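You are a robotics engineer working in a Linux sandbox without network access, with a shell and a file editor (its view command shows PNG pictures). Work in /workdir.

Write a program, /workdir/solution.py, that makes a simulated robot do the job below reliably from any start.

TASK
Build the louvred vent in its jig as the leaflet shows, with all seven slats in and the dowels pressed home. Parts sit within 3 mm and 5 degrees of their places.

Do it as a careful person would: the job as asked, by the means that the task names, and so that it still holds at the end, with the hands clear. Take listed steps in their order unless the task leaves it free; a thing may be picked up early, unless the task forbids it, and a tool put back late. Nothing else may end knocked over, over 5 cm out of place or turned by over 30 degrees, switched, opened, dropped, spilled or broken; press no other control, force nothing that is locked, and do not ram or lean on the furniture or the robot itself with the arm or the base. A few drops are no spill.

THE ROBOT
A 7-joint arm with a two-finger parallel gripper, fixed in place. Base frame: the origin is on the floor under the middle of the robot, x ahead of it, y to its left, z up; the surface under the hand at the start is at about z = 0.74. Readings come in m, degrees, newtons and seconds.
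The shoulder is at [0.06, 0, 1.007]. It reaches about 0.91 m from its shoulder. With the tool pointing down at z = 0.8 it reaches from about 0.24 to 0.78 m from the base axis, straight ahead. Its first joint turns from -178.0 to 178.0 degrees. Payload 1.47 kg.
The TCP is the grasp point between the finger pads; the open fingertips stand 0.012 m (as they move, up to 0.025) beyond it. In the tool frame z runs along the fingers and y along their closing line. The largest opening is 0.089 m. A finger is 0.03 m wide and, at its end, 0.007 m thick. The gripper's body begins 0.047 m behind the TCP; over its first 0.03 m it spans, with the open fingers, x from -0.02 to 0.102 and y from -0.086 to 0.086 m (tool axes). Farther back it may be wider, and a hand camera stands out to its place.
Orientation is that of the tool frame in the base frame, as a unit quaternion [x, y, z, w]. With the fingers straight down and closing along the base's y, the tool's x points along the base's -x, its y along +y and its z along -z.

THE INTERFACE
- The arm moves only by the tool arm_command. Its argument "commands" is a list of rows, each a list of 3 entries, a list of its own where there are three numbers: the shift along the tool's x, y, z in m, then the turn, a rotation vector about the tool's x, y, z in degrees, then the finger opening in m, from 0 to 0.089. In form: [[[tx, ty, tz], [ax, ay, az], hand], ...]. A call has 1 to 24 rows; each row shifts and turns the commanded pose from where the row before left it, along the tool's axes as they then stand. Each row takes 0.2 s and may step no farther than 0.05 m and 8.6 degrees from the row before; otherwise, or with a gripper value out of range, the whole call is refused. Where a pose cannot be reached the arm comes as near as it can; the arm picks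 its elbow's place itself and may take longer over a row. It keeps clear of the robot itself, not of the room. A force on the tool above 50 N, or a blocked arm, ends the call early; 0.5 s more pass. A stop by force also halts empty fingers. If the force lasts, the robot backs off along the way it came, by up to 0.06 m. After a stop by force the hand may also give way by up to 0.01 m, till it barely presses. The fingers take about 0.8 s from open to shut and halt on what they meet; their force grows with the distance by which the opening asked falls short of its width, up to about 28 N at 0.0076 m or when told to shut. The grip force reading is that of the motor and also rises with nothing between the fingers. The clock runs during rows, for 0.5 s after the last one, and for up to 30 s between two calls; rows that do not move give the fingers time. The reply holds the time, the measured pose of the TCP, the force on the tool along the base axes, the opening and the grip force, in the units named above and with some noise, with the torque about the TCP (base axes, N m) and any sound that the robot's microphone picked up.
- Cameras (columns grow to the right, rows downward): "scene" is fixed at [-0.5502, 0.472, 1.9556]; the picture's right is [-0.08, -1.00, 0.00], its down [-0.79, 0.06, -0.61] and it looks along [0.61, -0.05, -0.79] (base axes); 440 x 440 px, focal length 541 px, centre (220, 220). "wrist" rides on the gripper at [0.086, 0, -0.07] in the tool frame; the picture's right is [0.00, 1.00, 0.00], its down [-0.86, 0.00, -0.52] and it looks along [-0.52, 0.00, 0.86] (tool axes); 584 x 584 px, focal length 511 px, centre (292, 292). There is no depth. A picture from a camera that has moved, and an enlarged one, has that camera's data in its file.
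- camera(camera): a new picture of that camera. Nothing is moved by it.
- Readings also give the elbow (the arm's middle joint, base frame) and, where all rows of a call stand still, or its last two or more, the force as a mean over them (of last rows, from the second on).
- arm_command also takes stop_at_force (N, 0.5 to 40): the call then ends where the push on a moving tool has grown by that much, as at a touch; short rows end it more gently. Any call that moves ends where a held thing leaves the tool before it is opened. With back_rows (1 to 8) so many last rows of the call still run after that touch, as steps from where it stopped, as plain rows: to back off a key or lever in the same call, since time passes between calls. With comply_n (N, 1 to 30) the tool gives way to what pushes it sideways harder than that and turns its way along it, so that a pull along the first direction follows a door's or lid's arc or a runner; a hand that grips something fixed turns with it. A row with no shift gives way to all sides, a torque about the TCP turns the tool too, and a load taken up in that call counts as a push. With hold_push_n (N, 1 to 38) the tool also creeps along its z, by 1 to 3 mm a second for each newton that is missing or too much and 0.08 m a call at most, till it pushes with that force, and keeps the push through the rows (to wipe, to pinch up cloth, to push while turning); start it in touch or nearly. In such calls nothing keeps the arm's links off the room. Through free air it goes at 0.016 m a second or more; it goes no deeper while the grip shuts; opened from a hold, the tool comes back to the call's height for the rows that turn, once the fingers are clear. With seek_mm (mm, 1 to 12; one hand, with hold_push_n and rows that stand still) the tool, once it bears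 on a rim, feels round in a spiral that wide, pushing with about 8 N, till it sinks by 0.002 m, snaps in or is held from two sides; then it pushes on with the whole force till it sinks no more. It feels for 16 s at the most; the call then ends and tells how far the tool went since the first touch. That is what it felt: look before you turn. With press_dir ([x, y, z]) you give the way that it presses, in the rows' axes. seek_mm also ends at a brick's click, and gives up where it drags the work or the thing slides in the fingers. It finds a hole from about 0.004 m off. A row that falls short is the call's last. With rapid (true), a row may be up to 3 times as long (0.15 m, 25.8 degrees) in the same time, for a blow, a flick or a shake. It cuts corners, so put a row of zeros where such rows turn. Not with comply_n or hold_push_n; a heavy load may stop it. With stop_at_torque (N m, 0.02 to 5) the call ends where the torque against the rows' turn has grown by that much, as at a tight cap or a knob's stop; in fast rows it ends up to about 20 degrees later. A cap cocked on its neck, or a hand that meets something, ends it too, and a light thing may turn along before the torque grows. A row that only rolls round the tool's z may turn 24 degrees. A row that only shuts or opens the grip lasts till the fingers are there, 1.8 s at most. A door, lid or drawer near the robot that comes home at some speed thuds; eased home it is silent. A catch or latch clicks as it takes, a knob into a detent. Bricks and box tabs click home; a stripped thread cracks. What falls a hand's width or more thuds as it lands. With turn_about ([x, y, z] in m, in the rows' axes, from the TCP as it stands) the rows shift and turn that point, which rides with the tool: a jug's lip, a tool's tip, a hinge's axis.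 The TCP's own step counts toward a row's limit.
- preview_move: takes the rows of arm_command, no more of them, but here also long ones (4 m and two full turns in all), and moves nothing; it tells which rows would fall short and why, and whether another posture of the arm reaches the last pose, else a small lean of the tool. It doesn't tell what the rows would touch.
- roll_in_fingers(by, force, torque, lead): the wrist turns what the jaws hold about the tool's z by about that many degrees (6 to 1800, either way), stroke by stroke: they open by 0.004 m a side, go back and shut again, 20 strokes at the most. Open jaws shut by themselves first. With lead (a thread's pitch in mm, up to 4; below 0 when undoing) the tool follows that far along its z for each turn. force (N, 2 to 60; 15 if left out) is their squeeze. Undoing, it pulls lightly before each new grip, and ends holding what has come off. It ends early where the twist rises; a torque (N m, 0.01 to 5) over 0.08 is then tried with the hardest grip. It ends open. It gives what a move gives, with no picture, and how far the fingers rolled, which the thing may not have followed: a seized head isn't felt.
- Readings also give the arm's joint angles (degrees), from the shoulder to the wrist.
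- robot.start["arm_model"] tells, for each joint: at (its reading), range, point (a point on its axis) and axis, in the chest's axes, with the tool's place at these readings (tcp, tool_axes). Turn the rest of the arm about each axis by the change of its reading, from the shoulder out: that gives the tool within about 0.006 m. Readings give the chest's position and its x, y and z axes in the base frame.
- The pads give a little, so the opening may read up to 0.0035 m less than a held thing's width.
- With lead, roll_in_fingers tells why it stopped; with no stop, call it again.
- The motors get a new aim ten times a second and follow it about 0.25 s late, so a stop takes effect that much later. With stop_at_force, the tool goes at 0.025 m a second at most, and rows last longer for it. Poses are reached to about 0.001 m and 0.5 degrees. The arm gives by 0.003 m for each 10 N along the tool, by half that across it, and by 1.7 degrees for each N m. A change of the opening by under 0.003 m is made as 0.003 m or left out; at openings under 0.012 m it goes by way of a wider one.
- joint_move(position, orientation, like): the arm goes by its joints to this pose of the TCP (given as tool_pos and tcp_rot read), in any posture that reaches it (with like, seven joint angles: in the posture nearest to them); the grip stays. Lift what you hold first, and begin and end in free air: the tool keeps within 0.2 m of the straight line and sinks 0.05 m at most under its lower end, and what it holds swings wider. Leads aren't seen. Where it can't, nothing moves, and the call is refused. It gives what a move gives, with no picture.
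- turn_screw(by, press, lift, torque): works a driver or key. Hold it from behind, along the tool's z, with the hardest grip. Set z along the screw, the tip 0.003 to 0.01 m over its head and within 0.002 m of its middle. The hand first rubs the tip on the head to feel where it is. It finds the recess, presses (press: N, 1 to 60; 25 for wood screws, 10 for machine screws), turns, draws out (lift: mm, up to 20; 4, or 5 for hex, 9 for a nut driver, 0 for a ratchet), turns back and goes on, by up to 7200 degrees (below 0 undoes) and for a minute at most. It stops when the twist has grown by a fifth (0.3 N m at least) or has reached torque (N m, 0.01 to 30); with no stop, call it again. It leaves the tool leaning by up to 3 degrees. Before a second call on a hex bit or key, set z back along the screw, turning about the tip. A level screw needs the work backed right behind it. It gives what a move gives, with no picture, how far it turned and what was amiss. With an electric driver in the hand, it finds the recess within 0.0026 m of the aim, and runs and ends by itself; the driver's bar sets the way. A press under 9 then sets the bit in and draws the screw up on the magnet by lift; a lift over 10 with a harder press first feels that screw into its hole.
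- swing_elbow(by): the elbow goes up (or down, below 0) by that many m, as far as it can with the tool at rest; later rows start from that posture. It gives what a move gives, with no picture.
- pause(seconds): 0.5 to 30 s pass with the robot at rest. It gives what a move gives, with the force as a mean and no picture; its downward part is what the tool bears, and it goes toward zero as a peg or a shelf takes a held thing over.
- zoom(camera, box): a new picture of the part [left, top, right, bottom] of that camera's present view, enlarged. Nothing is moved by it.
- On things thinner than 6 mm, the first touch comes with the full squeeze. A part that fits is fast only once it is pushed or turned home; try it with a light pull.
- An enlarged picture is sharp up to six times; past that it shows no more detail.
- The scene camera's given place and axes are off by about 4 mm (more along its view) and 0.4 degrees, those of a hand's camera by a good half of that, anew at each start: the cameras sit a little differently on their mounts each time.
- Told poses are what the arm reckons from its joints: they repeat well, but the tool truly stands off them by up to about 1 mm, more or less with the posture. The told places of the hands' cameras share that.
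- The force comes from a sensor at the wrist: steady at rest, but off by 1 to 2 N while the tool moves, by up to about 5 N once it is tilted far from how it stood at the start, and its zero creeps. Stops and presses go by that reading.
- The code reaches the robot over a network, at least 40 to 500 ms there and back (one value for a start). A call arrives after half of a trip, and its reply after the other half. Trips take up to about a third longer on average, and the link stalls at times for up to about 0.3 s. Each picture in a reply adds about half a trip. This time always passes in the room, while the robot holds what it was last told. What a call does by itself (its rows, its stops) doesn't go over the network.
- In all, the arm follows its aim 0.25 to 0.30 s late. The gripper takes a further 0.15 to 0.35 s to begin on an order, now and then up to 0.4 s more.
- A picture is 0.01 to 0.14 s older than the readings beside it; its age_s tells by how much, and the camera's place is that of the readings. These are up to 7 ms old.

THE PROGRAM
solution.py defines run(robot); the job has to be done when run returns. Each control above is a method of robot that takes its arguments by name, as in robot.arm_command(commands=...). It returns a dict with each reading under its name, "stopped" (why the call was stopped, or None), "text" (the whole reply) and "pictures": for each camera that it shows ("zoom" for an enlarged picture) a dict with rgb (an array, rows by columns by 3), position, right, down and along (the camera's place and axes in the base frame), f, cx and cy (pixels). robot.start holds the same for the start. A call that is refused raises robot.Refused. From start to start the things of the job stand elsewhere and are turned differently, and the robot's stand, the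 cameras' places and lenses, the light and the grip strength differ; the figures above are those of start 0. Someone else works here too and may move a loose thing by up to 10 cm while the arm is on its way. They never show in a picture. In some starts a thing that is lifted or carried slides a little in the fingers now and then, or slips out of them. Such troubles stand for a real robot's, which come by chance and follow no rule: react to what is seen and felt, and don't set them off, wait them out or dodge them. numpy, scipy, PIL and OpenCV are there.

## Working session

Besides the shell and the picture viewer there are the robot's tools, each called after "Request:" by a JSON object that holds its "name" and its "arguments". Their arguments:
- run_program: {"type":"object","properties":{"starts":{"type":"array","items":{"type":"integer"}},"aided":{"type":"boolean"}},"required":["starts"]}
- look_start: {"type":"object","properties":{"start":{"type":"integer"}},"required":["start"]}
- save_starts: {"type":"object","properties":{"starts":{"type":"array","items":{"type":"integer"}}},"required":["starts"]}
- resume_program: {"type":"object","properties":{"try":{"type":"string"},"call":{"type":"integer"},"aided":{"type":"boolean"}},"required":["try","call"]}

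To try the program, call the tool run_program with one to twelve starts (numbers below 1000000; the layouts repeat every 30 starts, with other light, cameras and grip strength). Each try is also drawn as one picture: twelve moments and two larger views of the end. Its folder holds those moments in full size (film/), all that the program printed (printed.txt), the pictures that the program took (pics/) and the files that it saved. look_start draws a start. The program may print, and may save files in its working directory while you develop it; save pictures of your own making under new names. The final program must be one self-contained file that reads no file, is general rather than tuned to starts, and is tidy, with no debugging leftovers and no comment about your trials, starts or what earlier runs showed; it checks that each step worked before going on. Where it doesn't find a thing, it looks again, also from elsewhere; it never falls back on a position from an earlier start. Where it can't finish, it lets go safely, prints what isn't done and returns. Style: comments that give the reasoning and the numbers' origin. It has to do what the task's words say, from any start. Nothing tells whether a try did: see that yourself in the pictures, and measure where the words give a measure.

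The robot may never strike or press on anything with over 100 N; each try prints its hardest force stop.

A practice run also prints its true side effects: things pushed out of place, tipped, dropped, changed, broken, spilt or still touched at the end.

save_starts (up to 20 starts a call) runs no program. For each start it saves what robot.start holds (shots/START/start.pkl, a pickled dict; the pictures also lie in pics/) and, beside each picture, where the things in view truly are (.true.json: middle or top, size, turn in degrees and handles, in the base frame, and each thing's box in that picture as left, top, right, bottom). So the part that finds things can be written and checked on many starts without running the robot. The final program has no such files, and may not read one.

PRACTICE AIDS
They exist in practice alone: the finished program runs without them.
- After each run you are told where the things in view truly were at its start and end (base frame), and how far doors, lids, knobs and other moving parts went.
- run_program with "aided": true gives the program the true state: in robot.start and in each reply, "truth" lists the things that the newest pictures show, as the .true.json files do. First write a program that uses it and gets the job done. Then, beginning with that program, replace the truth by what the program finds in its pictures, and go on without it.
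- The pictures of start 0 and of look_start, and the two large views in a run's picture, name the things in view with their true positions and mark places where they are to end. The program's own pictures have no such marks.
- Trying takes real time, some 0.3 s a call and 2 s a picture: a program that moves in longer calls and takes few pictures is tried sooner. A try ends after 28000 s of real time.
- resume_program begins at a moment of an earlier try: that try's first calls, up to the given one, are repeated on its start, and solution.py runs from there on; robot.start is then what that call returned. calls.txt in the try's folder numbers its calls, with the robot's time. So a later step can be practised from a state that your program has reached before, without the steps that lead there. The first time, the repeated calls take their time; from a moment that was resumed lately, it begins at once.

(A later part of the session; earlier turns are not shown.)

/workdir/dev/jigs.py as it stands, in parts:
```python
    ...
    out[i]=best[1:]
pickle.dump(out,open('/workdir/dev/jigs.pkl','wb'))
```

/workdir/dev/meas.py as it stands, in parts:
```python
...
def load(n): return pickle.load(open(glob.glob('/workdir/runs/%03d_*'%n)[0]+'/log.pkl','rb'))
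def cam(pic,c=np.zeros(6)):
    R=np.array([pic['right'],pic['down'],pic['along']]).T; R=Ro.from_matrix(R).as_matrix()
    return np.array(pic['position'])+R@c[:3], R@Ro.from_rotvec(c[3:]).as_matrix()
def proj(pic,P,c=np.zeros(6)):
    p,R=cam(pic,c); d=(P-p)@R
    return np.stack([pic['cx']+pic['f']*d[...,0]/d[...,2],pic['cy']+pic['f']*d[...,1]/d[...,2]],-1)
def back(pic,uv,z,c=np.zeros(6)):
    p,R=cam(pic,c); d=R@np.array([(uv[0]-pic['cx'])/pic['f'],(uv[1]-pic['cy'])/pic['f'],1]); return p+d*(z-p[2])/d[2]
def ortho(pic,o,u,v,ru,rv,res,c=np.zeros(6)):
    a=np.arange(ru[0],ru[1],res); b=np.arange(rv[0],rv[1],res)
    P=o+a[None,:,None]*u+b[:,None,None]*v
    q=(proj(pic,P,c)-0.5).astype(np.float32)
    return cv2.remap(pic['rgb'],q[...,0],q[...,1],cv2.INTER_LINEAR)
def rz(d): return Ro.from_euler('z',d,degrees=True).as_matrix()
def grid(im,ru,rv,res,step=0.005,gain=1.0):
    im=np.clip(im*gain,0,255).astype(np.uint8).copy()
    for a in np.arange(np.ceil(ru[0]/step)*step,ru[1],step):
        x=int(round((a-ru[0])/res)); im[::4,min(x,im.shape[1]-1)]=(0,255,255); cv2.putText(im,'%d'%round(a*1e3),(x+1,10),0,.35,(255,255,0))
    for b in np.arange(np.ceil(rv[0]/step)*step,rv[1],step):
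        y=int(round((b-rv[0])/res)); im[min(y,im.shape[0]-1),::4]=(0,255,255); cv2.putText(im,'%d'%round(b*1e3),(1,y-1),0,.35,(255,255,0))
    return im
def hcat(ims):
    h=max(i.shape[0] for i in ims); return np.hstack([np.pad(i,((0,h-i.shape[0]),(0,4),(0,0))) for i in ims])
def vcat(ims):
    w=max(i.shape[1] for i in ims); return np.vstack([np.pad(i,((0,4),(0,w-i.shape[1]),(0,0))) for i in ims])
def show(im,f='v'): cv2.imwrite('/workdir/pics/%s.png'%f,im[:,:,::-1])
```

```bash
cd /workdir; cat runs/007*/printed.txt
```

```text
jm moved [0. 0. 0.] err [-0.4  0.1 -0.3] [ 0.   -0.11  0.11] [-0.1, -10.2, 0.1, 139.7, 0.0, 50.4, -0.1] 3.2
([0.3, 0.0, 0.0], (0, 0, 0), 1, 0) moved [ 0.1 -0.1  0.2] err [-0.6  0.  -0.1] [-0.   -0.11  0.  ] [-0.2, -10.2, 0.2, 139.8, 0.1, 50.4, 0.0] 4.4
([0.3, 0.0, 0.0], (0, 0, 0), 1, 0) moved [ 1.5 -0.2 -0.1] err [ 0.6 -0.2 -0.2] [-0.   -0.11  0.  ] [-0.2, -9.9, 0.2, 139.5, 0.1, 50.4, 0.0] 5.5
([0.3, 0.0, 0.0], (0, 0, 0), 1, 0) moved [-0.1  0.  -0.1] err [ 0.2 -0.2 -0.3] [-0.   -0.11  0.  ] [-0.2, -10.0, 0.2, 139.5, 0.1, 50.4, 0.0] 6.7
([0.3, 0.0, 0.0], (0, 0, 0), 1, 0) moved [0. 0. 0.] err [-0.1 -0.2 -0.3] [-0.   -0.11  0.  ] [-0.2, -10.0, 0.2, 139.5, 0.1, 50.4, 0.0] 7.9
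([0.3, 0.0, 0.0], (0, 0, 0), 1, 0) moved [0. 0. 0.] err [-0.4 -0.2 -0.3] [-0.   -0.11  0.  ] [-0.2, -10.0, 0.2, 139.5, 0.1, 50.4, 0.0] 9.0
([0.3, 0.0, 0.0], (0, 0, 0), 1, 0) moved [0. 0. 0.] err [-0.7 -0.2 -0.3] [-0.   -0.11  0.  ] [-0.2, -10.0, 0.2, 139.5, 0.1, 50.4, 0.0] 10.2
([0.3, 0.0, 0.0], (0, 0, 0), 1, 0) moved [ 1.5 -0.1 -0.1] err [ 0.5 -0.3 -0.4] [-0.   -0.11  0.  ] [-0.2, -9.7, 0.2, 139.2, 0.1, 50.4, -0.1] 11.4
([0.3, 0.0, 0.0], (0, 0, 0), 1, 0) moved [-0.1  0.   0. ] err [ 0.1 -0.3 -0.4] [-0.   -0.11  0.  ] [-0.2, -9.7, 0.2, 139.2, 0.1, 50.4, -0.1] 12.5
([0.0, 0.3, 0.0], (0, 0, 0), 1, 0) moved [0. 0. 0.] err [ 0.1  0.  -0.4] [-0.   -0.11  0.  ] [-0.2, -9.7, 0.2, 139.2, 0.1, 50.4, -0.1] 13.6
([0.0, 0.3, 0.0], (0, 0, 0), 1, 0) moved [0. 0. 0.] err [ 0.1  0.3 -0.4] [-0.   -0.11  0.  ] [-0.2, -9.7, 0.2, 139.2, 0.1, 50.4, -0.1] 14.8
([0.0, 0.3, 0.0], (0, 0, 0), 1, 0) moved [0. 0. 0.] err [ 0.1  0.6 -0.4] [-0.   -0.11  0.  ] [-0.2, -9.7, 0.2, 139.2, 0.1, 50.4, -0.1] 15.9
([0.0, 0.3, 0.0], (0, 0, 0), 1, 0) moved [-0.2 -1.4  0.1] err [-0.1 -0.5 -0.3] [-0.   -0.11  0.  ] [-0.3, -9.7, 0.0, 139.2, 0.0, 50.4, -0.3] 17.1
([0.0, 0.3, 0.0], (0, 0, 0), 1, 0) moved [0.1 0.1 0. ] err [-0.  -0.1 -0.3] [-0.   -0.11  0.  ] [-0.3, -9.7, 0.0, 139.2, 0.0, 50.4, -0.2] 18.4
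([0.0, 0.0, 0.3], (0, 0, 0), 1, 0) moved [0. 0. 0.] err [-0.  -0.1  0. ] [-0.   -0.11  0.  ] [-0.3, -9.7, 0.0, 139.2, 0.0, 50.4, -0.2] 19.5
([0.0, 0.0, 0.3], (0, 0, 0), 1, 0) moved [0. 0. 0.] err [-0.  -0.1  0.3] [-0.   -0.11  0.  ] [-0.3, -9.7, 0.0, 139.2, 0.0, 50.4, -0.2] 20.7
([0.0, 0.0, 0.3], (0, 0, 0), 1, 0) moved [-0.1  0.  -1.3] err [-0.1 -0.1 -0.7] [-0.   -0.11  0.  ] [-0.3, -9.6, 0.0, 139.3, 0.0, 50.2, -0.2] 21.8
([0.0, 0.0, 0.3], (0, 0, 0), 1, 0) moved [0.1 0.  0.1] err [-0.  -0.1 -0.3] [-0.   -0.11  0.  ] [-0.3, -9.6, 0.0, 139.3, 0.0, 50.2, -0.2] 22.9
([1.0, 0.0, 0.0], (0, 0, 0), 1, 0) moved [1.3 0.  0.4] err [ 0.3 -0.1  0.1] [-0.   -0.11  0.  ] [-0.3, -9.3, 0.0, 139.0, 0.0, 50.2, -0.3] 24.2
([1.0, 0.0, 0.0], (0, 0, 0), 1, 0) moved [-0.1  0.1  0. ] err [-0.8  0.   0.1] [-0.   -0.11  0.  ] [-0.3, -9.3, 0.0, 139.0, 0.0, 50.2, -0.3] 25.4
([2.0, 0.0, 0.0], (0, 0, 0), 1, 0) moved [ 2.5  0.1 -0.3] err [-0.3  0.1 -0.2] [-0.   -0.11  0.  ] [-0.3, -8.8, 0.1, 138.5, 0.0, 50.2, -0.2] 26.5
([2.0, 0.0, 0.0], (0, 0, 0), 1, 0) moved [ 2.2 -0.3  0.1] err [-0.1 -0.2 -0.1] [-0.   -0.11  0.  ] [-0.3, -8.5, 0.0, 138.2, 0.0, 50.2, -0.3] 27.7
([-2.0, 0.0, 0.0], (0, 0, 0), 1, 0) moved [-1.6  0.1  0.2] err [ 0.3 -0.1  0.1] [-0.   -0.11  0.  ] [-0.3, -8.8, 0.1, 138.5, 0.0, 50.2, -0.2] 28.8
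([4.0, 0.0, 0.0], (0, 0, 0), 1, 0) moved [3.7 0.6 0. ] err [-0.   0.5  0.1] [-0.   -0.11  0.  ] [-0.3, -8.1, 0.1, 137.7, 0.0, 50.2, -0.2] 30.0
([-4.0, 0.0, 0.0], (0, 0, 0), 1, 0) moved [-3.8 -0.8 -0.2] err [ 0.2 -0.3 -0.1] [-0.   -0.11  0.  ] [-0.3, -8.8, 0.0, 138.5, 0.0, 50.2, -0.2] 31.1
([10.0, 0.0, 0.0], (0, 0, 0), 1, 0) moved [9.7 0.  0. ] err [-0.1 -0.3 -0.1] [-0.   -0.11  0.  ] [-0.3, -6.9, 0.0, 136.6, 0.0, 50.3, -0.3] 32.3
([-10.0, 0.0, 0.0], (0, 0, 0), 1, 0) moved [-9.5 -0.1 -0.1] err [ 0.4 -0.4 -0.2] [-0.   -0.11  0.  ] [-0.3, -8.8, 0.0, 138.5, 0.0, 50.1, -0.3] 33.5
([0.0, 0.0, 0.0], (0, 0, 0), 10, 0) moved [ 0.2 -0.1  0. ] err [ 0.6 -0.5 -0.2] [-0.   -0.11  0.  ] [-0.3, -8.8, 0.0, 138.5, 0.0, 50.2, -0.3] 36.5
([0.0, 0.0, 2.0], (0, 0, 0), 1, 3) moved [-1.   0.9 -2. ] err [-0.4  0.4 -0.2] [-0.   -0.11  0.  ] [-0.3, -8.7, 0.1, 138.8, 0.0, 49.8, -0.2] 38.2
([0.0, 0.0, -2.0], (0, 0, 0), 1, 3) moved [0.2 0.1 2.2] err [-0.2  0.5 -0. ] [-0.   -0.11  0.  ] [-0.3, -8.9, 0.1, 138.6, 0.0, 50.2, -0.2] 39.9
([0.0, 0.0, 4.0], (0, 0, 0), 1, 3) moved [ 0.   0.1 -4.1] err [-0.2  0.6 -0.1] [-0.   -0.11  0.  ] [-0.3, -8.4, 0.1, 138.9, 0.0, 49.4, -0.2] 41.7
([0.0, 0.0, -4.0], (0, 0, 0), 1, 3) moved [ 0.4 -1.   4.6] err [ 0.2 -0.4  0.5] [-0.   -0.11  0.  ] [-0.3, -8.8, 0.0, 138.5, 0.0, 50.2, -0.3] 43.4
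([0.0, 0.0, 0.5], (0, 0, 0), 10, 0) moved [-0.2 -0.2 -5.9] err [-0.  -0.6 -0.4] [-0.   -0.11  0.  ] [-0.3, -8.3, 0.0, 138.9, 0.0, 49.3, -0.3] 46.4
([0.0, 0.0, 0.5], (0, 0, 0), 10, 0) moved [ 0.2  0.4 -3.9] err [ 0.2 -0.2  0.7] [-0.   -0.23  0.  ] [-0.3, -7.9, 0.0, 139.3, 0.0, 48.4, -0.3] 49.3
([0.0, 0.0, 0.5], (0, 0, 0), 10, 0) moved [ 0.2  0.4 -6. ] err [ 0.4  0.2 -0.3] [-0.   -0.11  0.  ] [-0.3, -7.2, 0.1, 139.7, 0.0, 47.5, -0.2] 52.3
([0.0, 0.0, 0.0], (0, 0, 0.15), 1, 0) moved [ 0.  -0.1  0.1] err [ 0.4  0.1 -0.2] [-0.   -0.11  0.15] [-0.3, -7.3, 0.1, 139.7, 0.0, 47.5, -0.2] 53.4
([0.0, 0.0, 0.0], (0, 0, 0.15), 1, 0) moved [0. 0. 0.] err [ 0.4  0.1 -0.2] [-0.   -0.11  0.3 ] [-0.3, -7.2, 0.1, 139.7, 0.0, 47.5, -0.2] 54.6
([0.0, 0.0, 0.0], (0, 0, 0.15), 1, 0) moved [0. 0. 0.] err [ 0.4  0.1 -0.2] [-0.   -0.11 -0.01] [-0.3, -7.2, 0.1, 139.7, 0.0, 47.5, 0.3] 55.8
([0.0, 0.0, 0.0], (0, 0, 0.15), 1, 0) moved [0. 0. 0.] err [ 0.4  0.1 -0.2] [-0.   -0.11  0.14] [-0.3, -7.2, 0.1, 139.7, 0.0, 47.5, 0.3] 56.9
([0.0, 0.0, 0.0], (0, 0, 0.15), 1, 0) moved [0. 0. 0.] err [ 0.4  0.1 -0.2] [-0.   -0.11  0.29] [-0.3, -7.2, 0.1, 139.7, 0.0, 47.5, 0.3] 58.1
([0.0, 0.0, 0.0], (0, 0.15, 0), 1, 0) moved [0. 0. 0.] err [ 0.4  0.1 -0.2] [0.   0.04 0.29] [-0.3, -7.2, 0.1, 139.7, 0.0, 47.5, 0.3] 59.2
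([0.0, 0.0, 0.0], (0, 0.15, 0), 1, 0) moved [0. 0. 0.] err [ 0.4  0.1 -0.2] [0.   0.19 0.29] [-0.3, -7.2, 0.1, 139.7, 0.0, 47.5, 0.3] 60.4
([0.0, 0.0, 0.0], (0, 0.15, 0), 1, 0) moved [0. 0. 0.] err [ 0.4  0.1 -0.2] [0.   0.34 0.29] [-0.3, -7.2, 0.1, 139.7, 0.0, 47.5, 0.3] 61.6
([0.0, 0.0, 0.0], (0, 0.15, 0), 1, 0) moved [0.1 0.  0.3] err [0.5 0.1 0.1] [ 0.   -0.32  0.29] [-0.3, -7.8, 0.1, 140.3, -0.1, 46.5, 0.4] 62.7
([0.0, 0.0, 0.0], (0, 0.15, 0), 1, 0) moved [-0.3  0.  -0.4] err [ 0.2  0.1 -0.3] [ 0.   -0.05  0.29] [-0.3, -7.7, 0.1, 140.4, 0.0, 46.6, 0.4] 63.9
([0.0, 30.0, 0.0], (0, 0, 0), 5, 0) moved [  -2.1 -150.3    0.3] err [ 0.06 -0.21 -0.  ] [ 0.12 -0.05  0.29] [-9.5, -3.0, -11.6, 135.1, -0.3, 47.1, -20.3] 66.0
([0.0, -30.0, 0.0], (0, 0, 0), 5, 0) moved [  1.5 150.9   0.2] err [-0.4  0.7  0.2] [-0.11 -0.05  0.06] [-0.2, -7.9, 0.1, 140.5, -0.2, 46.6, 0.8] 68.0
([0.0, 30.0, 0.0], (0, 0, 0), 5, 0) moved [  -1.6 -150.9   -0.6] err [-0.04 -0.21 -0.4 ] [ 0.12 -0.05 -0.05] [-9.5, -2.9, -11.6, 135.1, -0.3, 47.0, -20.1] 70.1
([0.0, -30.0, 0.0], (0, 0, 0), 5, 0) moved [  1.9 150.9   0.8] err [-0.1  0.7  0.4] [-0.11 -0.05 -0.05] [-0.1, -7.8, 0.1, 140.4, -0.2, 46.6, 0.8] 72.0
pause moved [ 0.  -0.2 -0.2] err [-0.1  0.5  0.2] [ 0.   -0.05  0.06] [-0.2, -7.8, 0.0, 140.4, 0.0, 46.6, 0.6] 74.9
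```

```bash
cd /workdir; python3 - <<'E'
import sys,json; sys.path.insert(0,'/workdir/dev')
from meas import *
J=pickle.load(open('dev/jigs.pkl','rb')); ims=[]
for i in (1,4,6,9,11,12,16,17):
    d=pickle.load(open(f'/workdir/shots/{i}/start.pkl','rb')); pic=d['pictures']['scene']
    R=rz(J[i][2]); ru=(-.9,.9); rv=(-.7,.7)
    ims.append(grid(ortho(pic,np.array([J[i][0],J[i][1],.74]),-R[:,1],-R[:,0],ru,rv,.004),ru,rv,.004,.2))
show(vcat([hcat(ims[:4]),hcat(ims[4:])]))
from collections import defaultdict
D=defaultdict(list)
for i in range(20):
    R=rz(J[i][2])[:2,:2]
    for t in json.load(open(f'shots/{i}/pics/000_scene.true.json'))['things']:
        c=np.array(t['centre'][:2]); D[t['name']].append([*((c-J[i][:2])@R),np.linalg.norm(c-[.06,0])])
for k,v in D.items(): print(k,np.min(v,0),np.max(v,0))
E
```

```text
jamb [-0.0636  0.053   0.3805] [0.186  0.4473 0.7107]
end rail [-0.2001 -0.5013  0.2537] [ 0.1803 -0.0615  0.6428]
cover strip [-0.058   0.1796  0.5057] [0.1372 0.502  0.855 ]
slat [-0.0785 -0.292   0.3604] [ 0.2072 -0.1875  0.742 ]
dowel [-0.2164 -0.5183  0.2137] [ 0.3168 -0.101   0.818 ]
slat block [ 0.0356 -0.2507  0.4688] [ 0.0356 -0.2507  0.4688]
leaflet [0.284  0.0359 0.6883] [0.3527 0.093  0.7521]
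dowel block [ 0.0247 -0.3783  0.5404] [ 0.0247 -0.3783  0.5404]
```

View /workdir/pics/v.png

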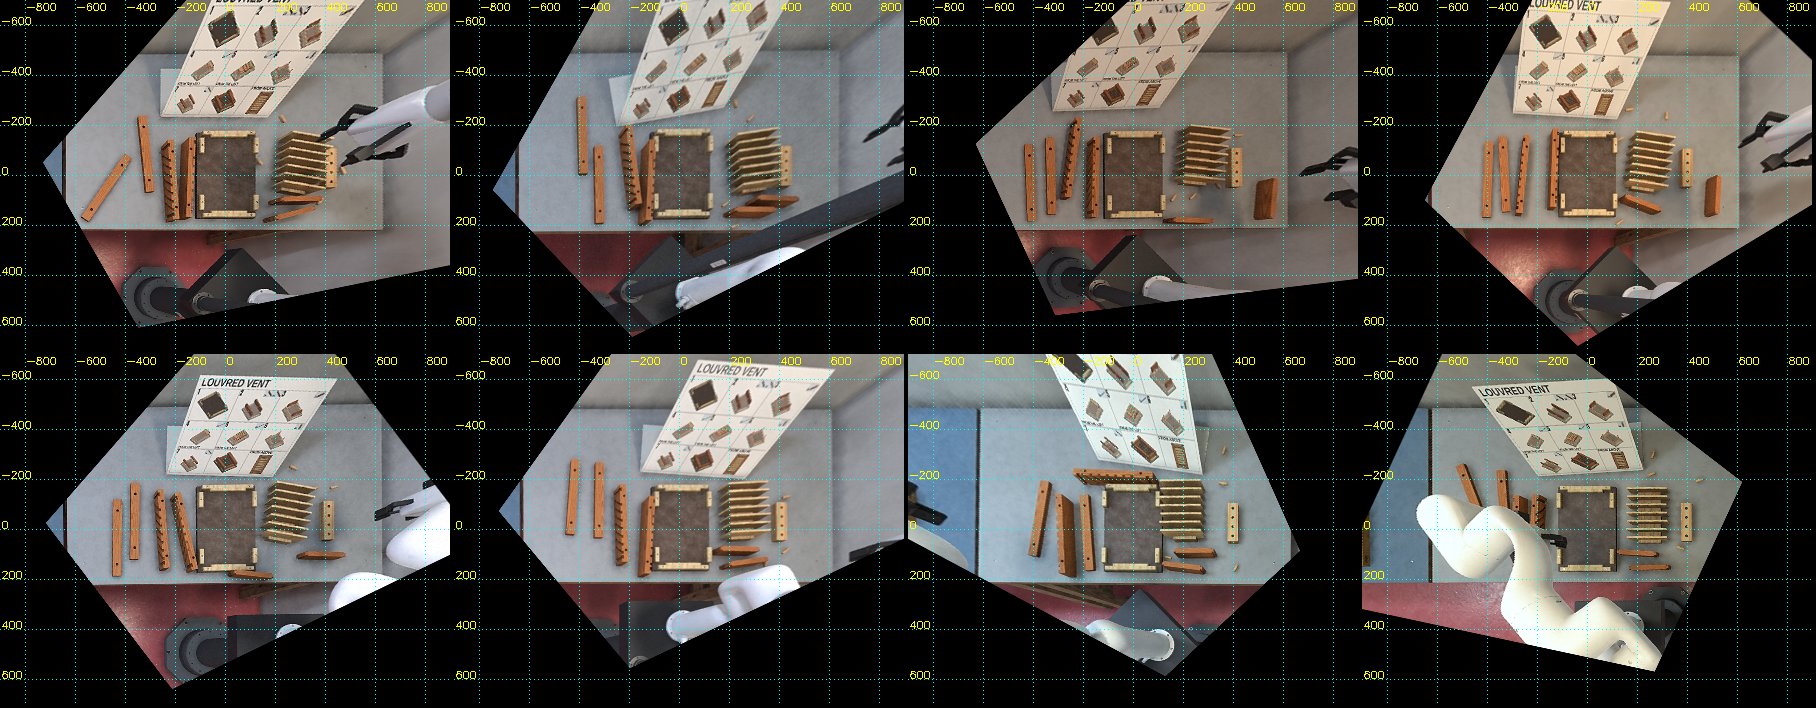

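```bash
mkdir -p /workdir/src; cd /workdir; python3 - <<'E'
import sys; sys.path.insert(0,'/workdir/dev')
from meas import *
P=[];Rs=[]
for i in range(20):
    d=pickle.load(open(f'shots/{i}/start.pkl','rb')); R=Ro.from_matrix(np.array(d['arm_model']['tool_axes']).T).as_matrix(); w=d['pictures']['wrist']
    P.append(R.T@(w['position']-d['tool_pos'])); Rs.append(R.T@cam(w)[1])
print(np.mean(P,0)*1e3,np.std(P,0)*1e3); M=np.mean(Rs,0); print(M,np.std(Rs,0),np.degrees(np.arctan2(-M[0,2],M[2,2])))
E
cat > src/a_head.py <<'E'
"""Build the louvred vent: two jambs, two end rails, seven slats, four dowels, two cover strips.

Poses are 4 x 4 matrices in the base frame, lengths are metres and angles degrees.
The jig's frame has its origin in the middle of the plate's top, x along the jambs and away
from the robot, y to the left and z up.
"""
import itertools
import re

import cv2
import numpy as np
from scipy.spatial.transform import Rotation

MM = 0.001


class Trouble(Exception):
    """A step did not work; the caller may look again and retry."""


# ---------------------------------------------------------------------------- poses

def pose(rot=None, pos=(0, 0, 0)):
    T = np.eye(4)
    if rot is not None:
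        T[:3, :3] = rot
    T[:3, 3] = pos
    return T


def shift(x=0.0, y=0.0, z=0.0):
    return pose(pos=(x, y, z))


def turn(axis, degrees):
    return pose(Rotation.from_euler(axis, degrees, degrees=True).as_matrix())


def nudge(v):
    """A pose from a shift (m) and a rotation vector (rad)."""
    return pose(Rotation.from_rotvec(v[3:]).as_matrix(), v[:3])


def inv(T):
    return pose(T[:3, :3].T, -T[:3, :3].T @ T[:3, 3])


def apply(T, points):
    return np.asarray(points) @ T[:3, :3].T + T[:3, 3]


def rotvec(T):
    return Rotation.from_matrix(T[:3, :3]).as_rotvec()


def apart(A, B):
    """Distance and angle between two poses."""
    D = inv(A) @ B
    return np.linalg.norm(D[:3, 3]), np.degrees(np.linalg.norm(rotvec(D)))


def between(A, B, s):
    """The pose a fraction s of the way from A to B."""
    rot = A[:3, :3] @ Rotation.from_rotvec(s * rotvec(inv(A) @ B)).as_matrix()
    return pose(rot, A[:3, 3] + s * (B[:3, 3] - A[:3, 3]))


def flat(x, y, z, heading):
    return shift(x, y, z) @ turn('z', heading)


def heading(v):
    return np.degrees(np.arctan2(v[1], v[0]))


def wrap(degrees):
    return (degrees + 180) % 360 - 180


def raised(T, by):
    return shift(z=by) @ T


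def box(x, y, z):
    """A box from its three spans, as (pose, half sizes)."""
    spans = np.array([x, y, z], float)
    return pose(pos=spans.mean(1)), np.abs(spans[:, 1] - spans[:, 0]) / 2


def placed(T, boxes):
    return [(T @ B, half) for B, half in boxes]


CORNERS = np.array(list(itertools.product((-1, 1), repeat=3)), float)


def box_outline(boxes, spacing):
    """Points along the twelve edges of each box."""
    points = []
    for B, half in boxes:
        for axis in range(3):
            along = np.linspace(-1, 1, 2 + int(2 * half[axis] / spacing))
            for corner in CORNERS[CORNERS[:, axis] > 0]:
                line = np.tile(corner, (len(along), 1))
                line[:, axis] = along
                points.append(apply(B, line * half))
    return np.vstack(points)


def gap(points, boxes):
    """Least distance from the points to the boxes, below zero inside one."""
    middle = points.mean(0)
    reach = np.linalg.norm(points - middle, axis=1).max()
    least = 0.05
    for B, half in boxes:
        if np.linalg.norm(np.maximum(np.abs((middle - B[:3, 3]) @ B[:3, :3]) - half, 0)) - reach > max(least, 0):
            continue
        out = np.abs((points - B[:3, 3]) @ B[:3, :3]) - half
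        least = min(least, (np.linalg.norm(np.maximum(out, 0), axis=1) + np.minimum(out.max(1), 0)).min())
    return least


def hidden(eye, points, boxes):
    """Which points have a box between them and the eye."""
    blocked = np.zeros(len(points), bool)
    for B, half in boxes:
        origin = (eye - B[:3, 3]) @ B[:3, :3]
        rays = (points - eye) @ B[:3, :3]
        rays[np.abs(rays) < 1e-9] = 1e-9
        a, b = (-half - origin) / rays, (half - origin) / rays
        enter, leave = np.minimum(a, b).max(1), np.maximum(a, b).min(1)
        blocked |= (enter < leave) & (leave > 0) & (enter < 1)
    return blocked
E
cat > src/b_arm.py <<'E'


# ---------------------------------------------------------------------------- the hand and the arm

OPEN = 0.089
DOWN = turn('x', 180)  # fingers down, the camera on the +x side
CAMERA_TILT = 31.2     # the wrist camera looks this far from the fingers' direction
WRIST_CAMERA = shift(0.0857, 0, -0.0697) @ turn('y', -CAMERA_TILT) @ turn('z', 90)


def tip(opening):
    """How far the fingertips stand beyond the TCP; the linkage swings them along an arc."""
    return np.interp(opening, [0, 0.02, 0.045, 0.07, OPEN], [0.0244, 0.0252, 0.0236, 0.0185, 0.0124])


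def finger_boxes(opening):
    """Pads, their backing and the linkage in the tool frame, as measured on the hand's outline."""
    t, w = tip(opening), opening / 2
    elbow_y = np.interp(opening, [0, 0.02, 0.045, OPEN], [0.051, 0.061, 0.071, 0.086])
    elbow_z = np.interp(opening, [0, 0.02, 0.045, OPEN], [-0.036, -0.041, -0.049, -0.066])
    boxes = []
    for side in (-1, 1):
        boxes += [box((-0.016, 0.016), (side * w, side * (w + 0.007)), (t - 0.040, t)),
                  box((-0.008, 0.008), (side * (w + 0.007), side * (w + 0.0135)), (t - 0.050, t - 0.008)),
                  box((-0.014, 0.014), (side * (w + 0.004), side * (w + 0.016)), (t - 0.066, t - 0.038))]
        a, b = np.array([0, side * (w + 0.014), t - 0.047]), np.array([0, side * elbow_y, elbow_z])
        slope = np.degrees(np.arctan2(b[2] - a[2], b[1] - a[1]))
        boxes.append((shift(*(a + b) / 2) @ turn('x', slope) @ shift(z=-side * 0.006),
                      np.array([0.007, np.linalg.norm(b - a) / 2, 0.007])))
    return boxes


BODY_BOXES = [box((-0.028, 0.028), (-0.052, 0.052), (-0.080, -0.047)),
              box((-0.036, 0.036), (-0.052, 0.052), (-0.150, -0.080)),
              box((-0.058, -0.034), (-0.017, 0.017), (-0.120, -0.080)),   # the cable's plug
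              box((0.071, 0.108), (-0.014, 0.014), (-0.100, -0.063)),     # the camera
              box((-0.045, 0.045), (-0.045, 0.045), (-0.290, -0.150))]    # the last wrist link
BODY_POINTS = box_outline(BODY_BOXES, 0.008)


def hand_points(opening):
    return np.vstack([box_outline(finger_boxes(opening), 0.004), BODY_POINTS])


class Kinematics:
    """The arm's model from robot.start, used to choose poses that it reaches in an easy posture."""

    def __init__(self, start):
        model, chest = start['arm_model'], np.array(start['chest position'])
        self.zero = np.array(model['at'])
        self.low, self.high = np.array(model['range']).T + [[5], [-5]]
        self.points = np.array(model['point']) + chest
        self.axes = np.array(model['axis']) / np.linalg.norm(model['axis'], axis=1)[:, None]
        self.tool = pose(Rotation.from_matrix(np.array(model['tool_axes']).T).as_matrix(), model['tcp'] + chest)
        self.shoulder = self.points[1]

    def forward(self, q):
        """The tool's pose, and a point on and the direction of each joint's axis."""
        turns = Rotation.from_rotvec(self.axes * np.radians(q - self.zero)[:, None]).as_matrix()
        R, t = np.eye(3), np.zeros(3)
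        points, axes = np.empty((7, 3)), np.empty((7, 3))
        for i in range(7):
            points[i], axes[i] = R @ self.points[i] + t, R @ self.axes[i]
            R = R @ turns[i]
            t = points[i] - R @ self.points[i]
        return pose(R, t) @ self.tool, points, axes

    def bearing(self, point):
        return heading(point - self.shoulder)

    def radius(self, point):
        return np.linalg.norm((point - self.shoulder)[:2])

    def solve_from(self, T, q):
        """Damped Newton steps with joint 3 held, since it only swings the elbow."""
        q, free = np.array(q, float), [0, 1, 3, 4, 5, 6]
        for _ in range(30):
            now, points, axes = self.forward(q)
            error = np.r_[T[:3, 3] - now[:3, 3], 0.3 * rotvec(T @ inv(now))]
            if np.linalg.norm(error) < 0.3 * MM:
                return q
            J = np.vstack([np.cross(axes, now[:3, 3] - points).T, 0.3 * axes.T])[:, free]
            step = np.degrees(np.linalg.solve(J.T @ J + 2e-4 * np.eye(6), J.T @ error))
            q[free] += step * min(1, 25 / np.abs(step).max())
            q = np.clip(q, self.low, self.high)
        return None

    def solve(self, T):
        """Joint angles with the elbow up that reach T, or None."""
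        behind = apply(T, (0, 0, -0.247))  # where the last joint's axis passes the wrist
        if not 0.17 < np.linalg.norm(behind - self.shoulder) < 0.72 or self.radius(behind) < 0.13:
            return None
        bearing = self.bearing(behind)
        roll = wrap(bearing - heading(T[:3, 1]) - 90)
        for swing in (0, 25, -25):
            for q7 in (roll, -np.sign(roll) * 165)[:1 + (abs(roll) > 140)]:
                q = self.solve_from(T, [bearing - swing, 0, swing, 110, 0, 70, q7])
                if q is not None and 14 < q[3] < 168 and q[5] > 8 and abs(q[4]) < 120:
                    return q
        return None

    def link_points(self, q):
        """The centre line of the forearm and wrist; these links are about 0.05 m in radius."""
        points = self.forward(q)[1]
        return np.vstack([np.linspace(points[3], points[4], 8), np.linspace(points[4], points[6], 4)])


class Arm:
    """Sends rows. They are relative to the commanded pose, so that pose is kept here as `aim`."""

    def __init__(self, robot):
        self.robot = robot
        self.reply = robot.start
        self.kinematics = Kinematics(robot.start)
        self.aim = self.measured
        self.aim_is_exact = False
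        self.opening = OPEN

    @property
    def measured(self):
        return pose(Rotation.from_quat(self.reply['tcp_rot']).as_matrix(), self.reply['tool_pos'])

    @property
    def joints(self):
        return np.array(self.reply['joint angles'])

    def follow(self, poses, step=0.03, degrees=7.0, rest=0, **options):
        """Go through the poses in straight lines; returns the reason of a stop, or None."""
        path = [self.aim]
        for T in poses:
            start = path[-1]
            distance, angle = apart(start, T)
            count = int(max(1, np.ceil(distance / step - 1e-6), np.ceil(angle / degrees - 1e-6)))
            path += [between(start, T, (i + 1) / count) for i in range(count)]
        path += [path[-1]] * rest
        for first in range(0, len(path) - 1, 24):
            part = path[first:first + 25]
            steps = [inv(A) @ B for A, B in zip(part, part[1:])]
            rows = [[D[:3, 3].tolist(), np.degrees(rotvec(D)).tolist(), float(self.opening)] for D in steps]
            self.reply = self.robot.arm_command(commands=rows, **options)
            self.aim = part[-1]
            if self.reply['stopped']:
                self.aim = self.stopped_at(part)
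                self.aim_is_exact = False
                return self.reply['stopped']
        return None

    def stopped_at(self, path):
        """After a stop at a touch the commanded pose lies on the row's line, abreast of the tool."""
        row = re.search(r'row (\d+)', self.reply['stopped'])
        if not row or "row's line" not in self.reply['stopped']:
            return self.measured
        A, B = path[int(row.group(1)) - 1], path[int(row.group(1))]
        line = B[:3, 3] - A[:3, 3]
        if np.linalg.norm(line) < 1e-6:
            return B
        along = (self.measured[:3, 3] - A[:3, 3]) @ line / (line @ line)
        return pose(B[:3, :3], A[:3, 3] + along * line)

    def move(self, *poses, **options):
        """A move through free air, which has to arrive."""
        stopped = self.follow(poses, **options)
        if stopped:
            raise Trouble('a move was stopped: ' + stopped)
        distance, angle = apart(self.measured, self.aim)
        if distance > 4 * MM or angle > 2:
            self.aim, self.aim_is_exact = self.measured, False
            raise Trouble('a pose was not reached')

    def set_fingers(self, opening):
        self.opening = opening
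        self.follow([self.aim], rest=2)
        return self.reply['width']

    def take_posture(self, q):
        """In free air: take the planned posture, which also makes `aim` exact again."""
        if self.aim_is_exact and np.abs(self.joints - q).max() < 12:
            return
        try:
            self.reply = self.robot.joint_move(position=self.aim[:3, 3].tolist(), like=q.tolist(),
                                               orientation=Rotation.from_matrix(self.aim[:3, :3]).as_quat().tolist())
        except self.robot.Refused:
            return
        self.aim_is_exact = not self.reply['stopped']
        if self.reply['stopped']:
            self.aim = self.measured
            raise Trouble('a change of posture was stopped')
E
cat > dev/x1.py <<'E'

import pickle
JIGS=%s
def run(robot):
    arm=Arm(robot); K=arm.kinematics; log=[]
    sc=robot.start['pictures']['scene']
    key=min(JIGS,key=lambda k:np.linalg.norm(np.array(k)-sc['position'])); x,y,a=JIGS[key]; J=flat(x,y,.752,a)
    def snap(tag,box=None):
        r=robot.camera(camera='wrist') if box is None else robot.zoom(camera='wrist',box=box)
        pic=r['pictures']['wrist' if box is None else 'zoom']; log.append((tag,pic,r.get('truth'))); return pic
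    def at(tag,pts,hw):
        pic=snap(tag)
        for q in pts:
            d=np.array(q)-pic['position']; z=d@pic['along']
            u=pic['cx']+pic['f']*(d@pic['right'])/z; v=pic['cy']+pic['f']*(d@pic['down'])/z
            if not(0<u<584 and 0<v<584): continue
            u=min(max(u,hw),584-hw); v=min(max(v,hw),584-hw)
            snap(tag+'z',[int(u-hw),int(v-hw),int(u-hw)+2*hw,int(v-hw)+2*hw])
    def travel(T):
        qa=K.solve_from(arm.aim,arm.joints); qb=K.solve(T)
        if qb is None: print('no ik'); return False
        n=int(abs(qb-qa).max()/6)+1
        arm.move(*[K.forward(qa+(qb-qa)*(i+1)/n)[0] for i in range(n-1)],T,step=.045,degrees=8.4,rest=1)
        d=arm.joints-qb; arm.take_posture(qb); print(np.round(qb),np.round(d),np.round(arm.joints-qb),arm.reply['time_s']); return True
    def view(t,psi,al,d): return shift(*t)@turn('z',psi)@DOWN@turn('y',al)@turn('z',90)@shift(z=-d)@inv(WRIST_CAMERA)
    for X,Y in[(-.05,-.42),(.2,-.42),(.2,-.14),(-.05,-.14),(-.05,.14),(.2,.14),(.2,.42),(-.05,.42)]:
        t=apply(J,(X,Y,0))
        for al in(0,10,-10,20,-20,30,-31,40):
            T=view(t,K.bearing(t),al,.45/np.cos(np.radians(al)))
            q=K.solve(T)
            if q is not None and q[3]>35: break
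        print(X,Y,al); travel(T); snap('survey')
    if key==list(JIGS)[12]:
        cs=[apply(J,(a,b,.013)) for a in(-0.135,0.135) for b in (-0.09,0.09)]
        for psi,al,d in[(0,0,.33),(90,-25,.33),(-90,-25,.33),(0,-31,.33),(130,-10,.3),(-130,-10,.3)]:
            if travel(view(J[:3,3],a+psi,al,d)): at('jig',cs,73)
        s=np.array([.51,-.22,.798]); u=turn('z',-87)[:3,0]
        travel(view(s-u*.07,3,0,.22)); at('stop',[s-u*.07],49)
        travel(view(s-u*.07-[0,0,.025],93,-45,.25)); at('send',[s-u*.0765-[0,0,.025]],73)
        s=np.array([.418,-.224,.773])
        travel(view(s,-150,-45,.27)); at('sface',[s-u*.06,s+u*.06],73)
        c=np.array([.564,.335,.754]); u=turn('z',179)[:3,0]
        for k in(.12,-.12): travel(view(c+u*k,20,0,.24)); at('ctop',[c+u*k],73)
        travel(view(J[:3,3],-90,-25,.3))
        for beta in(0,20,30,40,50):
          for side in(-90,90):
            for k in(0,1,2,3):
                S=J@shift(-.114+.031*k,0,.046)@turn('y',-45)@turn('z',side)@DOWN@shift(z=-.045)@turn('y',beta)@shift(z=-.024)
                D=inv(arm.aim)@S
                r=robot.preview_move(commands=[[D[:3,3].tolist(),np.degrees(rotvec(D)).tolist(),.089]])
                q=K.solve(S); print(beta,side,k,None if q is None else np.round(q),r['text'][:230])
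    pickle.dump(log,open('log.pkl','wb'))
E
python3 - <<'E'
import pickle
J=pickle.load(open('/workdir/dev/jigs.pkl','rb'))
D={tuple(pickle.load(open(f'/workdir/shots/{i}/start.pkl','rb'))['pictures']['scene']['position'].tolist()):tuple(map(float,J[i])) for i in range(20)}
open('/workdir/solution.py','w').write(open('/workdir/src/a_head.py').read()+open('/workdir/src/b_arm.py').read()+open('/workdir/dev/x1.py').read()%repr(D))
E
```

```text
[ 85.6217  -0.0057 -69.5929] [0.1483 0.1664 0.1415]
[[ 0.     -0.8558 -0.5172]
 [ 1.      0.0001 -0.    ]
 [ 0.     -0.5172  0.8558]] [[0.0009 0.0005 0.0009]
 [0.     0.0008 0.001 ]
 [0.0009 0.0009 0.0005]] 31.146191703384094
```

Request:
{"name": "run_program", "arguments": {"starts": [12]}}

```text
start 12: the program ran to its end; ended at 168 s after 125 calls; force stops 0; side effects: none; picture: runs/008_start12/film.png
truly, at the start (base frame, m): jamb middle [0.407, 0.156, 0.763], turned 177.0 degrees; end rail middle [0.305, -0.228, 0.763], turned 8.0 degrees; cover strip middle [0.564, 0.335, 0.747], turned 179.0 degrees; jamb middle [0.453, 0.256, 0.763], turned -178.0 degrees; end rail middle [0.354, -0.194, 0.763], turned -1.0 degrees; cover strip middle [0.576, 0.44, 0.747], turned -4.0 degrees; slat middle [0.603, -0.215, 0.773], turned -87.0 degrees; slat middle [0.572, -0.219, 0.773], turned -87.0 degrees; slat middle [0.541, -0.216, 0.773], turned -87.0 degrees; slat middle [0.51, -0.22, 0.773], turned -87.0 degrees; slat middle [0.48, -0.223, 0.773], turned -87.0 degrees; slat middle [0.448, -0.221, 0.773], turned -87.0 degrees; slat middle [0.418, -0.224, 0.773], turned -87.0 degrees; dowel middle [0.363, -0.416, 0.745], turned -141.0 degrees; dowel middle [0.26, -0.259, 0.745], turned 166.0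 degrees; dowel middle [0.581, -0.421, 0.745], turned 13.0 degrees
truly, at the end (base frame, m): jamb middle [0.407, 0.156, 0.763], turned 177.0 degrees; end rail middle [0.305, -0.228, 0.763], turned 8.0 degrees; cover strip middle [0.564, 0.335, 0.747], turned 179.0 degrees; jamb middle [0.453, 0.256, 0.763], turned -178.0 degrees; end rail middle [0.354, -0.194, 0.763], turned -1.0 degrees; cover strip middle [0.576, 0.44, 0.747], turned -4.0 degrees; slat middle [0.603, -0.215, 0.773], turned -87.0 degrees; slat middle [0.572, -0.219, 0.773], turned -87.0 degrees; slat middle [0.541, -0.216, 0.773], turned -87.0 degrees; slat middle [0.51, -0.22, 0.773], turned -87.0 degrees; slat middle [0.48, -0.223, 0.773], turned -87.0 degrees; slat middle [0.448, -0.221, 0.773], turned -87.0 degrees; slat middle [0.418, -0.224, 0.773], turned -87.0 degrees; dowel middle [0.363, -0.416, 0.745], turned -141.0 degrees; dowel middle [0.26, -0.259, 0.745], turned 166.0 degrees; slat block middle [0.51, -0.22, 0.752], turned -87.0 degrees
ther posture of the arm reaches the last pose)
30 90 0 None would fall short: row 1 (row 1: the arm would meet the robot's body; short by 0.029 m and 26.0 degrees; another posture of the arm reaches the last pose)
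30 90 1 None would fall short: row 1 (row 1: the arm would meet the robot's body; short by 0.02 m and 20.0 degrees; another posture of the arm reaches the last pose)
30 90 2 None would fall short: row 1 (row 1: the arm would meet the robot's body; short by 0.009 m and 10.0 degrees; another posture of the arm reaches the last pose)
30 90 3 None every row is in reach
40 -90 0 None would fall short: row 1 (row 1: the arm would meet the robot's body; short by 0.036 m and 10.0 degrees; another posture of the arm reaches the last pose)
40 -90 1 None would fall short: row 1 (row 1: the arm would meet the robot's body; short by 0.031 m and 10.0 degrees; another posture of the arm reaches the last pose)
40 -90 2 [  45.  -14.    0.  167.  -70.   63. -153.] would fall short: row 1 (row 1: the arm would meet the robot's body; short by 0.029 m and 10.0 degrees; another posture of the arm reaches the last pose)
40 -90 3 None would fall short: row 1 (row 1: the arm would meet the robot's body; short by 0.026 m and 11.0 degrees; another posture of the arm reaches the last pose)
40 90 0 None would fall short: row 1 (row 1: joint 4, 7 at its end (1 is at the shoulder); short by 0.01 m and 8.0 degrees; another posture of the arm reaches the last pose)
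40 90 1 None every row is in reach
40 90 2 None every row is in reach
40 90 3 None every row is in reach
50 -90 0 [  60.   -8.    0.  165.  -53.   75. -147.] would fall short: row 1 (row 1: the arm would meet the robot's body; short by 0.049 m and 15.0 degrees; another posture of the arm reaches the last pose)
50 -90 1 [  54.   -5.    0.  162.  -59.   73. -149.] would fall short: row 1 (row 1: the arm would meet the robot's body; short by 0.026 m and 9.0 degrees; another posture of the arm reaches the last pose)
50 -90 2 [  48.   -2.    0.  159.  -63.   72. -150.] would fall short: row 1 (row 1: the arm would meet the robot's body; short by 0.029 m and 12.0 degrees; another posture of the arm reaches the last pose)
50 -90 3 None would fall short: row 1 (row 1: the arm would meet the robot's body; short by 0.026 m and 12.0 degrees; another posture of the arm reaches the last pose)
50 90 0 None every row is in reach
50 90 1 None every row is in reach
50 90 2 None every row is in reach
50 90 3 None every row is in reach
```

```bash
cd /workdir; cat runs/008*/printed.txt | cut -c1-250 | awk 'NR<32 || NR%2==0'
```

```text
-0.05 -0.42 0
[-50. -22.   0. 130.  -0.  41.   0.] [ 13.  -0. -11.  -0.  -7.   0.   6.] [ 1.  0. -1. -0. -1.  0.  1.] 6.3
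0.2 -0.42 0
[-35.  14.   0.  90.  -0.  45.   0.] [-4.  0.  5. -0. -2.  0.  1.] [-4.  0.  5. -0. -2.  0.  1.] 9.5
0.2 -0.14 0
[-12.  -8.   0. 116.  -0.  40.   0.] [-14.  -0.  14.   0.   3.   0.  -2.] [-0. -0.  0. -0. -0.  0. -0.] 14.7
-0.05 -0.14 0
[-20. -59.   0. 151.  -0.  57.   0.] [ 3. -0. -2. -0. -3.  0.  2.] [ 3. -0. -2. -0. -3.  0.  2.] 18.3
-0.05 0.14 0
[ 26. -55.   0. 149.  -0.  55.   0.] [-12.  -1.   8.  -0.  12.   1. -10.] [-1.  0.  0. -0.  1.  0. -1.] 23.1
0.2 0.14 0
[ 15.  -6.   0. 114.  -0.  40.   0.] [ 3. -0. -3.  0. -0. -0.  0.] [ 3. -0. -3.  0. -0. -0.  0.] 26.7
0.2 0.42 0
[37. 19.  0. 83. -0. 47.  0.] [-6.  0.  8.  0. -4. -0.  2.] [-6.  0.  8.  0. -4. -0.  2.] 30.3
-0.05 0.42 0
[ 53. -16.   0. 124.  -0.  41.   0.] [-15.  -1.  14.   0.   7.   0.  -5.] [-4. -0.  4.  0.  2. -0. -1.] 34.8
[  4. -50.   0. 167.  -4.  32.   7.] [  8.  -1. -10.  -0. -14.   1.   9.] [ 0. -0. -0.  0.  0.  0. -0.] 41.3
[  9. -16.   0. 133.   7.  62. -84.] [ 24.  -1. -22.  -0.  -8.  -0.   6.] [ 1.  0. -1. -0. -0.  0.  0.] 50.4
[ -3. -17.   0. 134.  -7.  63.  90.] [-17.  -0.  16.  -0.   5.  -0.  -4.] [-3.  0.  3. -0.  1.  0. -1.] 63.0
[  2.  -1.   0. 118.  -0.  62.   2.] [ 1.  0. -1. -0.  0.  0.  0.] [ 1.  0. -1. -0.  0.  0.  0.] 70.4
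[  -6.   -4.    0.  123.   15.   77. -141.] [ 8. -0. -8.  0. -0. -0.  1.] [ 8. -0. -8.  0. -0. -0.  1.] 80.3
[ 11.  -3.   0. 122. -13.  78. 146.] [-9. -0.  8.  0.  0. -0. -1.] [-9. -0.  8.  0.  0. -0. -1.] 95.4
[-21. -15.   0. 152.  41.  18. -61.] [ 28.  -3. -30.   2. -23.  -4.  16.] [-1. -0.  1.  0.  1. -0. -1.] 108.9
[ -4.  -0.   0. 130. -18.  50. -85.] [-12.  -0.  12.  -0.  -0.   0.  -0.] [-12.  -0.  12.  -0.  -0.   0.  -0.] 117.3
[-50. -14.   0. 141.  18.  51.  89.] [ 6. -0. -6.  0. -2. -1.  1.] [ 6. -0. -6.  0. -2. -1.  1.] 126.6
[ 42.  -4.   0. 145. -49.  15.  67.] [-48.  -3.  49.   1.  11.  -3.  -8.] [-3. -0.  3.  0. -0. -0.  0.] 138.6
[ 28.  27.   0. 107. -16.  16.  23.] [-6.  0.  6. -0. -7.  1.  5.] [-6.  0.  6. -0. -7.  1.  5.] 142.7
[ -1. -16.   0. 137.  -7.  59.  93.] [ 14.  -0. -13.  -0.  -4.   1.   3.] [ 1.  0. -1. -0. -0.  0.  0.] 151.0
0 -90 0 None would fall short: row 1 (row 1: joint 4 at its end (1 is at the shoulder); short by 0.068 m and 16.0 degrees; no clear posture reaches the last pose from here; it does with the tool turned by [0.0, 15.0, 0.0] degrees about the bas
0 -90 1 None would fall short: row 1 (row 1: joint 4 at its end (1 is at the shoulder); short by 0.066 m and 17.0 degrees; no clear posture reaches the last pose from here; it does with the tool turned by [0.0, 15.0, 0.0] degrees about the bas
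0 -90 2 None would fall short: row 1 (row 1: joint 4, 7 at its end (1 is at the shoulder); short by 0.012 m and 4.0 degrees; no clear posture reaches the last pose from here; it does with the tool turned by [-8.0, 11.0, -8.0] degrees about the
0 -90 3 None every row is in reach
0 90 1 None would fall short: row 1 (row 1: joint 4 at its end (1 is at the shoulder); short by 0.052 m and 54.0 degrees; no clear posture reaches the last pose from here; it does with the tool turned by [0.0, 15.0, 0.0] degrees about the bas
0 90 3 None every row is in reach
20 -90 1 None would fall short: row 1 (row 1: joint 4 at its end (1 is at the shoulder); short by 0.038 m and 10.0 degrees; no clear posture reaches the last pose from here; it does with the tool turned by [-10.0, -10.0, -5.0] degrees about the
20 -90 3 None every row is in reach
20 90 1 None would fall short: row 1 (row 1: joint 4, 7 at its end (1 is at the shoulder); short by 0.035 m and 36.0 degrees; no clear posture reaches the last pose from here; it does with the tool turned by [-4.0, 14.0, 4.0] degrees about the
20 90 3 None would fall short: row 1 (row 1: the arm would meet the robot's body; short by 0.004 m and 5.0 degrees; another posture of the arm reaches the last pose)
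30 -90 1 None would fall short: row 1 (row 1: joint 4, 7 at its end (1 is at the shoulder); short by 0.024 m and 7.0 degrees; another posture of the arm reaches the last pose)
30 -90 3 None would fall short: row 1 (row 1: the arm would meet the robot's body; short by 0.023 m and 8.0 degrees; another posture of the arm reaches the last pose)
30 90 1 None would fall short: row 1 (row 1: the arm would meet the robot's body; short by 0.02 m and 20.0 degrees; another posture of the arm reaches the last pose)
30 90 3 None every row is in reach
40 -90 1 None would fall short: row 1 (row 1: the arm would meet the robot's body; short by 0.031 m and 10.0 degrees; another posture of the arm reaches the last pose)
40 -90 3 None would fall short: row 1 (row 1: the arm would meet the robot's body; short by 0.026 m and 11.0 degrees; another posture of the arm reaches the last pose)
40 90 1 None every row is in reach
40 90 3 None every row is in reach
50 -90 1 [  54.   -5.    0.  162.  -59.   73. -149.] would fall short: row 1 (row 1: the arm would meet the robot's body; short by 0.026 m and 9.0 degrees; another posture of the arm reaches the last pose)
50 -90 3 None would fall short: row 1 (row 1: the arm would meet the robot's body; short by 0.026 m and 12.0 degrees; another posture of the arm reaches the last pose)
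50 90 1 None every row is in reach
50 90 3 None every row is in reach
```

```bash
cd /workdir; cat > dev/m3.py <<'E'
import sys; sys.path.insert(0,'/workdir/dev')
from meas import *
L=load(8)
def model(g): 
    a,b,c,d=g; return np.array([(sx*a,sy*b,0) for sx in(-1,1) for sy in(-1,1)]+[(sx*c,sy*d,0) for sx in(-1,1) for sy in(-1,1)])
c=np.zeros(6); P=model([.157,.082,.112,.104])+[0.44,0.02,0.7653]
for it in range(2):
  obs=[]
  for i in range(len(L)):
    if L[i][0]!='jigz': continue
    pic=L[i][1]
    for k,p in enumerate(P):
        uv=proj(pic,p,c)
        if not (30<uv[0]<554 and 30<uv[1]<554): continue
        res=1e-4; W=.014
        o=ortho(pic,p,np.array([1,0,0.]),np.array([0,1.,0]),(-W,W),(-W,W),res,c).astype(np.float32)
        s=cv2.GaussianBlur(o,(0,0),1.5); ch=(s[...,0]-s[...,2])/(s.sum(-1)+10)
        gx=cv2.Sobel(ch,cv2.CV_32F,1,0);gy=cv2.Sobel(ch,cv2.CV_32F,0,1)
        r=34
        yy,xx=np.mgrid[-45:46,-45:46];rr=np.hypot(xx,yy)+1e-9;w=np.exp(-(rr-r)**2/4)
        sc=(cv2.filter2D(gx,-1,(w*xx/rr).astype(np.float32))+cv2.filter2D(gy,-1,(w*yy/rr).astype(np.float32)))/w.sum()
        y,x=np.unravel_index(sc.argmax(),sc.shape)
        q=p+[x*res-W,y*res-W,0]
        if sc.max()>.06 and np.linalg.norm(q-p)<(.009,.002)[it]: obs.append((i,k,proj(pic,q,c),pic['f']/np.linalg.norm(p-pic['position'])/1000))
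  def f(x):
    Q=model(x[10:14])@rz(x[9]*1000).T+x[6:9]
    return np.concatenate([(proj(L[i][1],Q[k],x[:6])-uv)/s for i,k,uv,s in obs])
  r=least_squares(f,np.r_[c,0.44,0.02,0.7653,0,.157,.082,.112,.104],loss='soft_l1',f_scale=.2,x_scale=1e-3)
  print(r.x[:3]*1e3,np.degrees(r.x[3:6]),r.x[6:]*1e3); c=r.x[:6]; x=r.x; P=model(x[10:14])@rz(x[9]*1000).T+x[6:9]
res=r.fun.reshape(-1,2)
for v in range(6): m=[j for j,o in enumerate(obs) if (o[0]-8)//5==v]; print(v,res[m].mean(0),res[m].std(0),len(m))
pickle.dump((r.x[:6],r.x[6:9],r.x[9]*1000),open('/workdir/dev/cal8.pkl','wb'))
J=r.x[6:9]; R=rz(r.x[9]*1000); ims=[]
for i in range(len(L)):
    if L[i][0]=='jigz':
        pic=L[i][1]; q=(back(pic,(292,292),J[2],c)-J)@R
        if q[0]>0 and q[1]>0 and len(ims)<2 and i in(12,17,22,27): 
            print(i,(cam(pic,c)[0]-J)@R*1e3); ru=(.075,.175);rv=(.055,.125); ims.append(grid(ortho(pic,J-[0,0,.0003],R[:,0],R[:,1],ru,rv,1.25e-4,c),ru,rv,1.25e-4))
print([(i,l[0]) for i,l in enumerate(L)][38:])
show(vcat([hcat(ims),hcat([cv2.resize(l[1]['rgb'],(400,400)) for l in L[38:] if l[0] in('stopz','sendz','sfacez')])]))
E
python3 dev/m3.py
```

```text
[ -55.0761 -193.5246 -164.1142] [-16.1424   3.0292  -0.9614] [ 451.4597    6.5206  730.8624   -0.9318 -650.4971  124.3854  206.6648  201.8382]
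[ -27.5463 -152.9784 -168.8812] [-17.1635   3.6854  -1.1906] [472.2336  47.5245 740.24     0.6405 157.      82.     140.8351 131.8833]
0 [nan nan] [nan nan] 0
1 [nan nan] [nan nan] 0
2 [nan nan] [nan nan] 0
3 [-0. -0.] [0. 0.] 1
4 [nan nan] [nan nan] 0
5 [nan nan] [nan nan] 0
12 [119.8819  -1.2294 511.4965]
17 [-56.6711 322.2898 399.7173]
[(38, 'send'), (39, 'sendz'), (40, 'sface'), (41, 'sfacez'), (42, 'sfacez'), (43, 'ctop'), (44, 'ctopz'), (45, 'ctop'), (46, 'ctopz')]/workdir/dev/m3.py:31: RuntimeWarning: Mean of empty slice.
  for v in range(6): m=[j for j,o in enumerate(obs) if (o[0]-8)//5==v]; print(v,res[m].mean(0),res[m].std(0),len(m))
numpy/_core/_methods.py:136: RuntimeWarning: invalid value encountered in divide
  ret = um.true_divide(
numpy/_core/_methods.py:222: RuntimeWarning: Degrees of freedom <= 0 for slice
  ret = _var(a, axis=axis, dtype=dtype, out=out, ddof=ddof,
numpy/_core/_methods.py:180: RuntimeWarning: invalid value encountered in divide
  arrmean = um.true_divide(arrmean, div, out=arrmean,
numpy/_core/_methods.py:211: RuntimeWarning: invalid value encountered in divide
  ret = um.true_divide(
```

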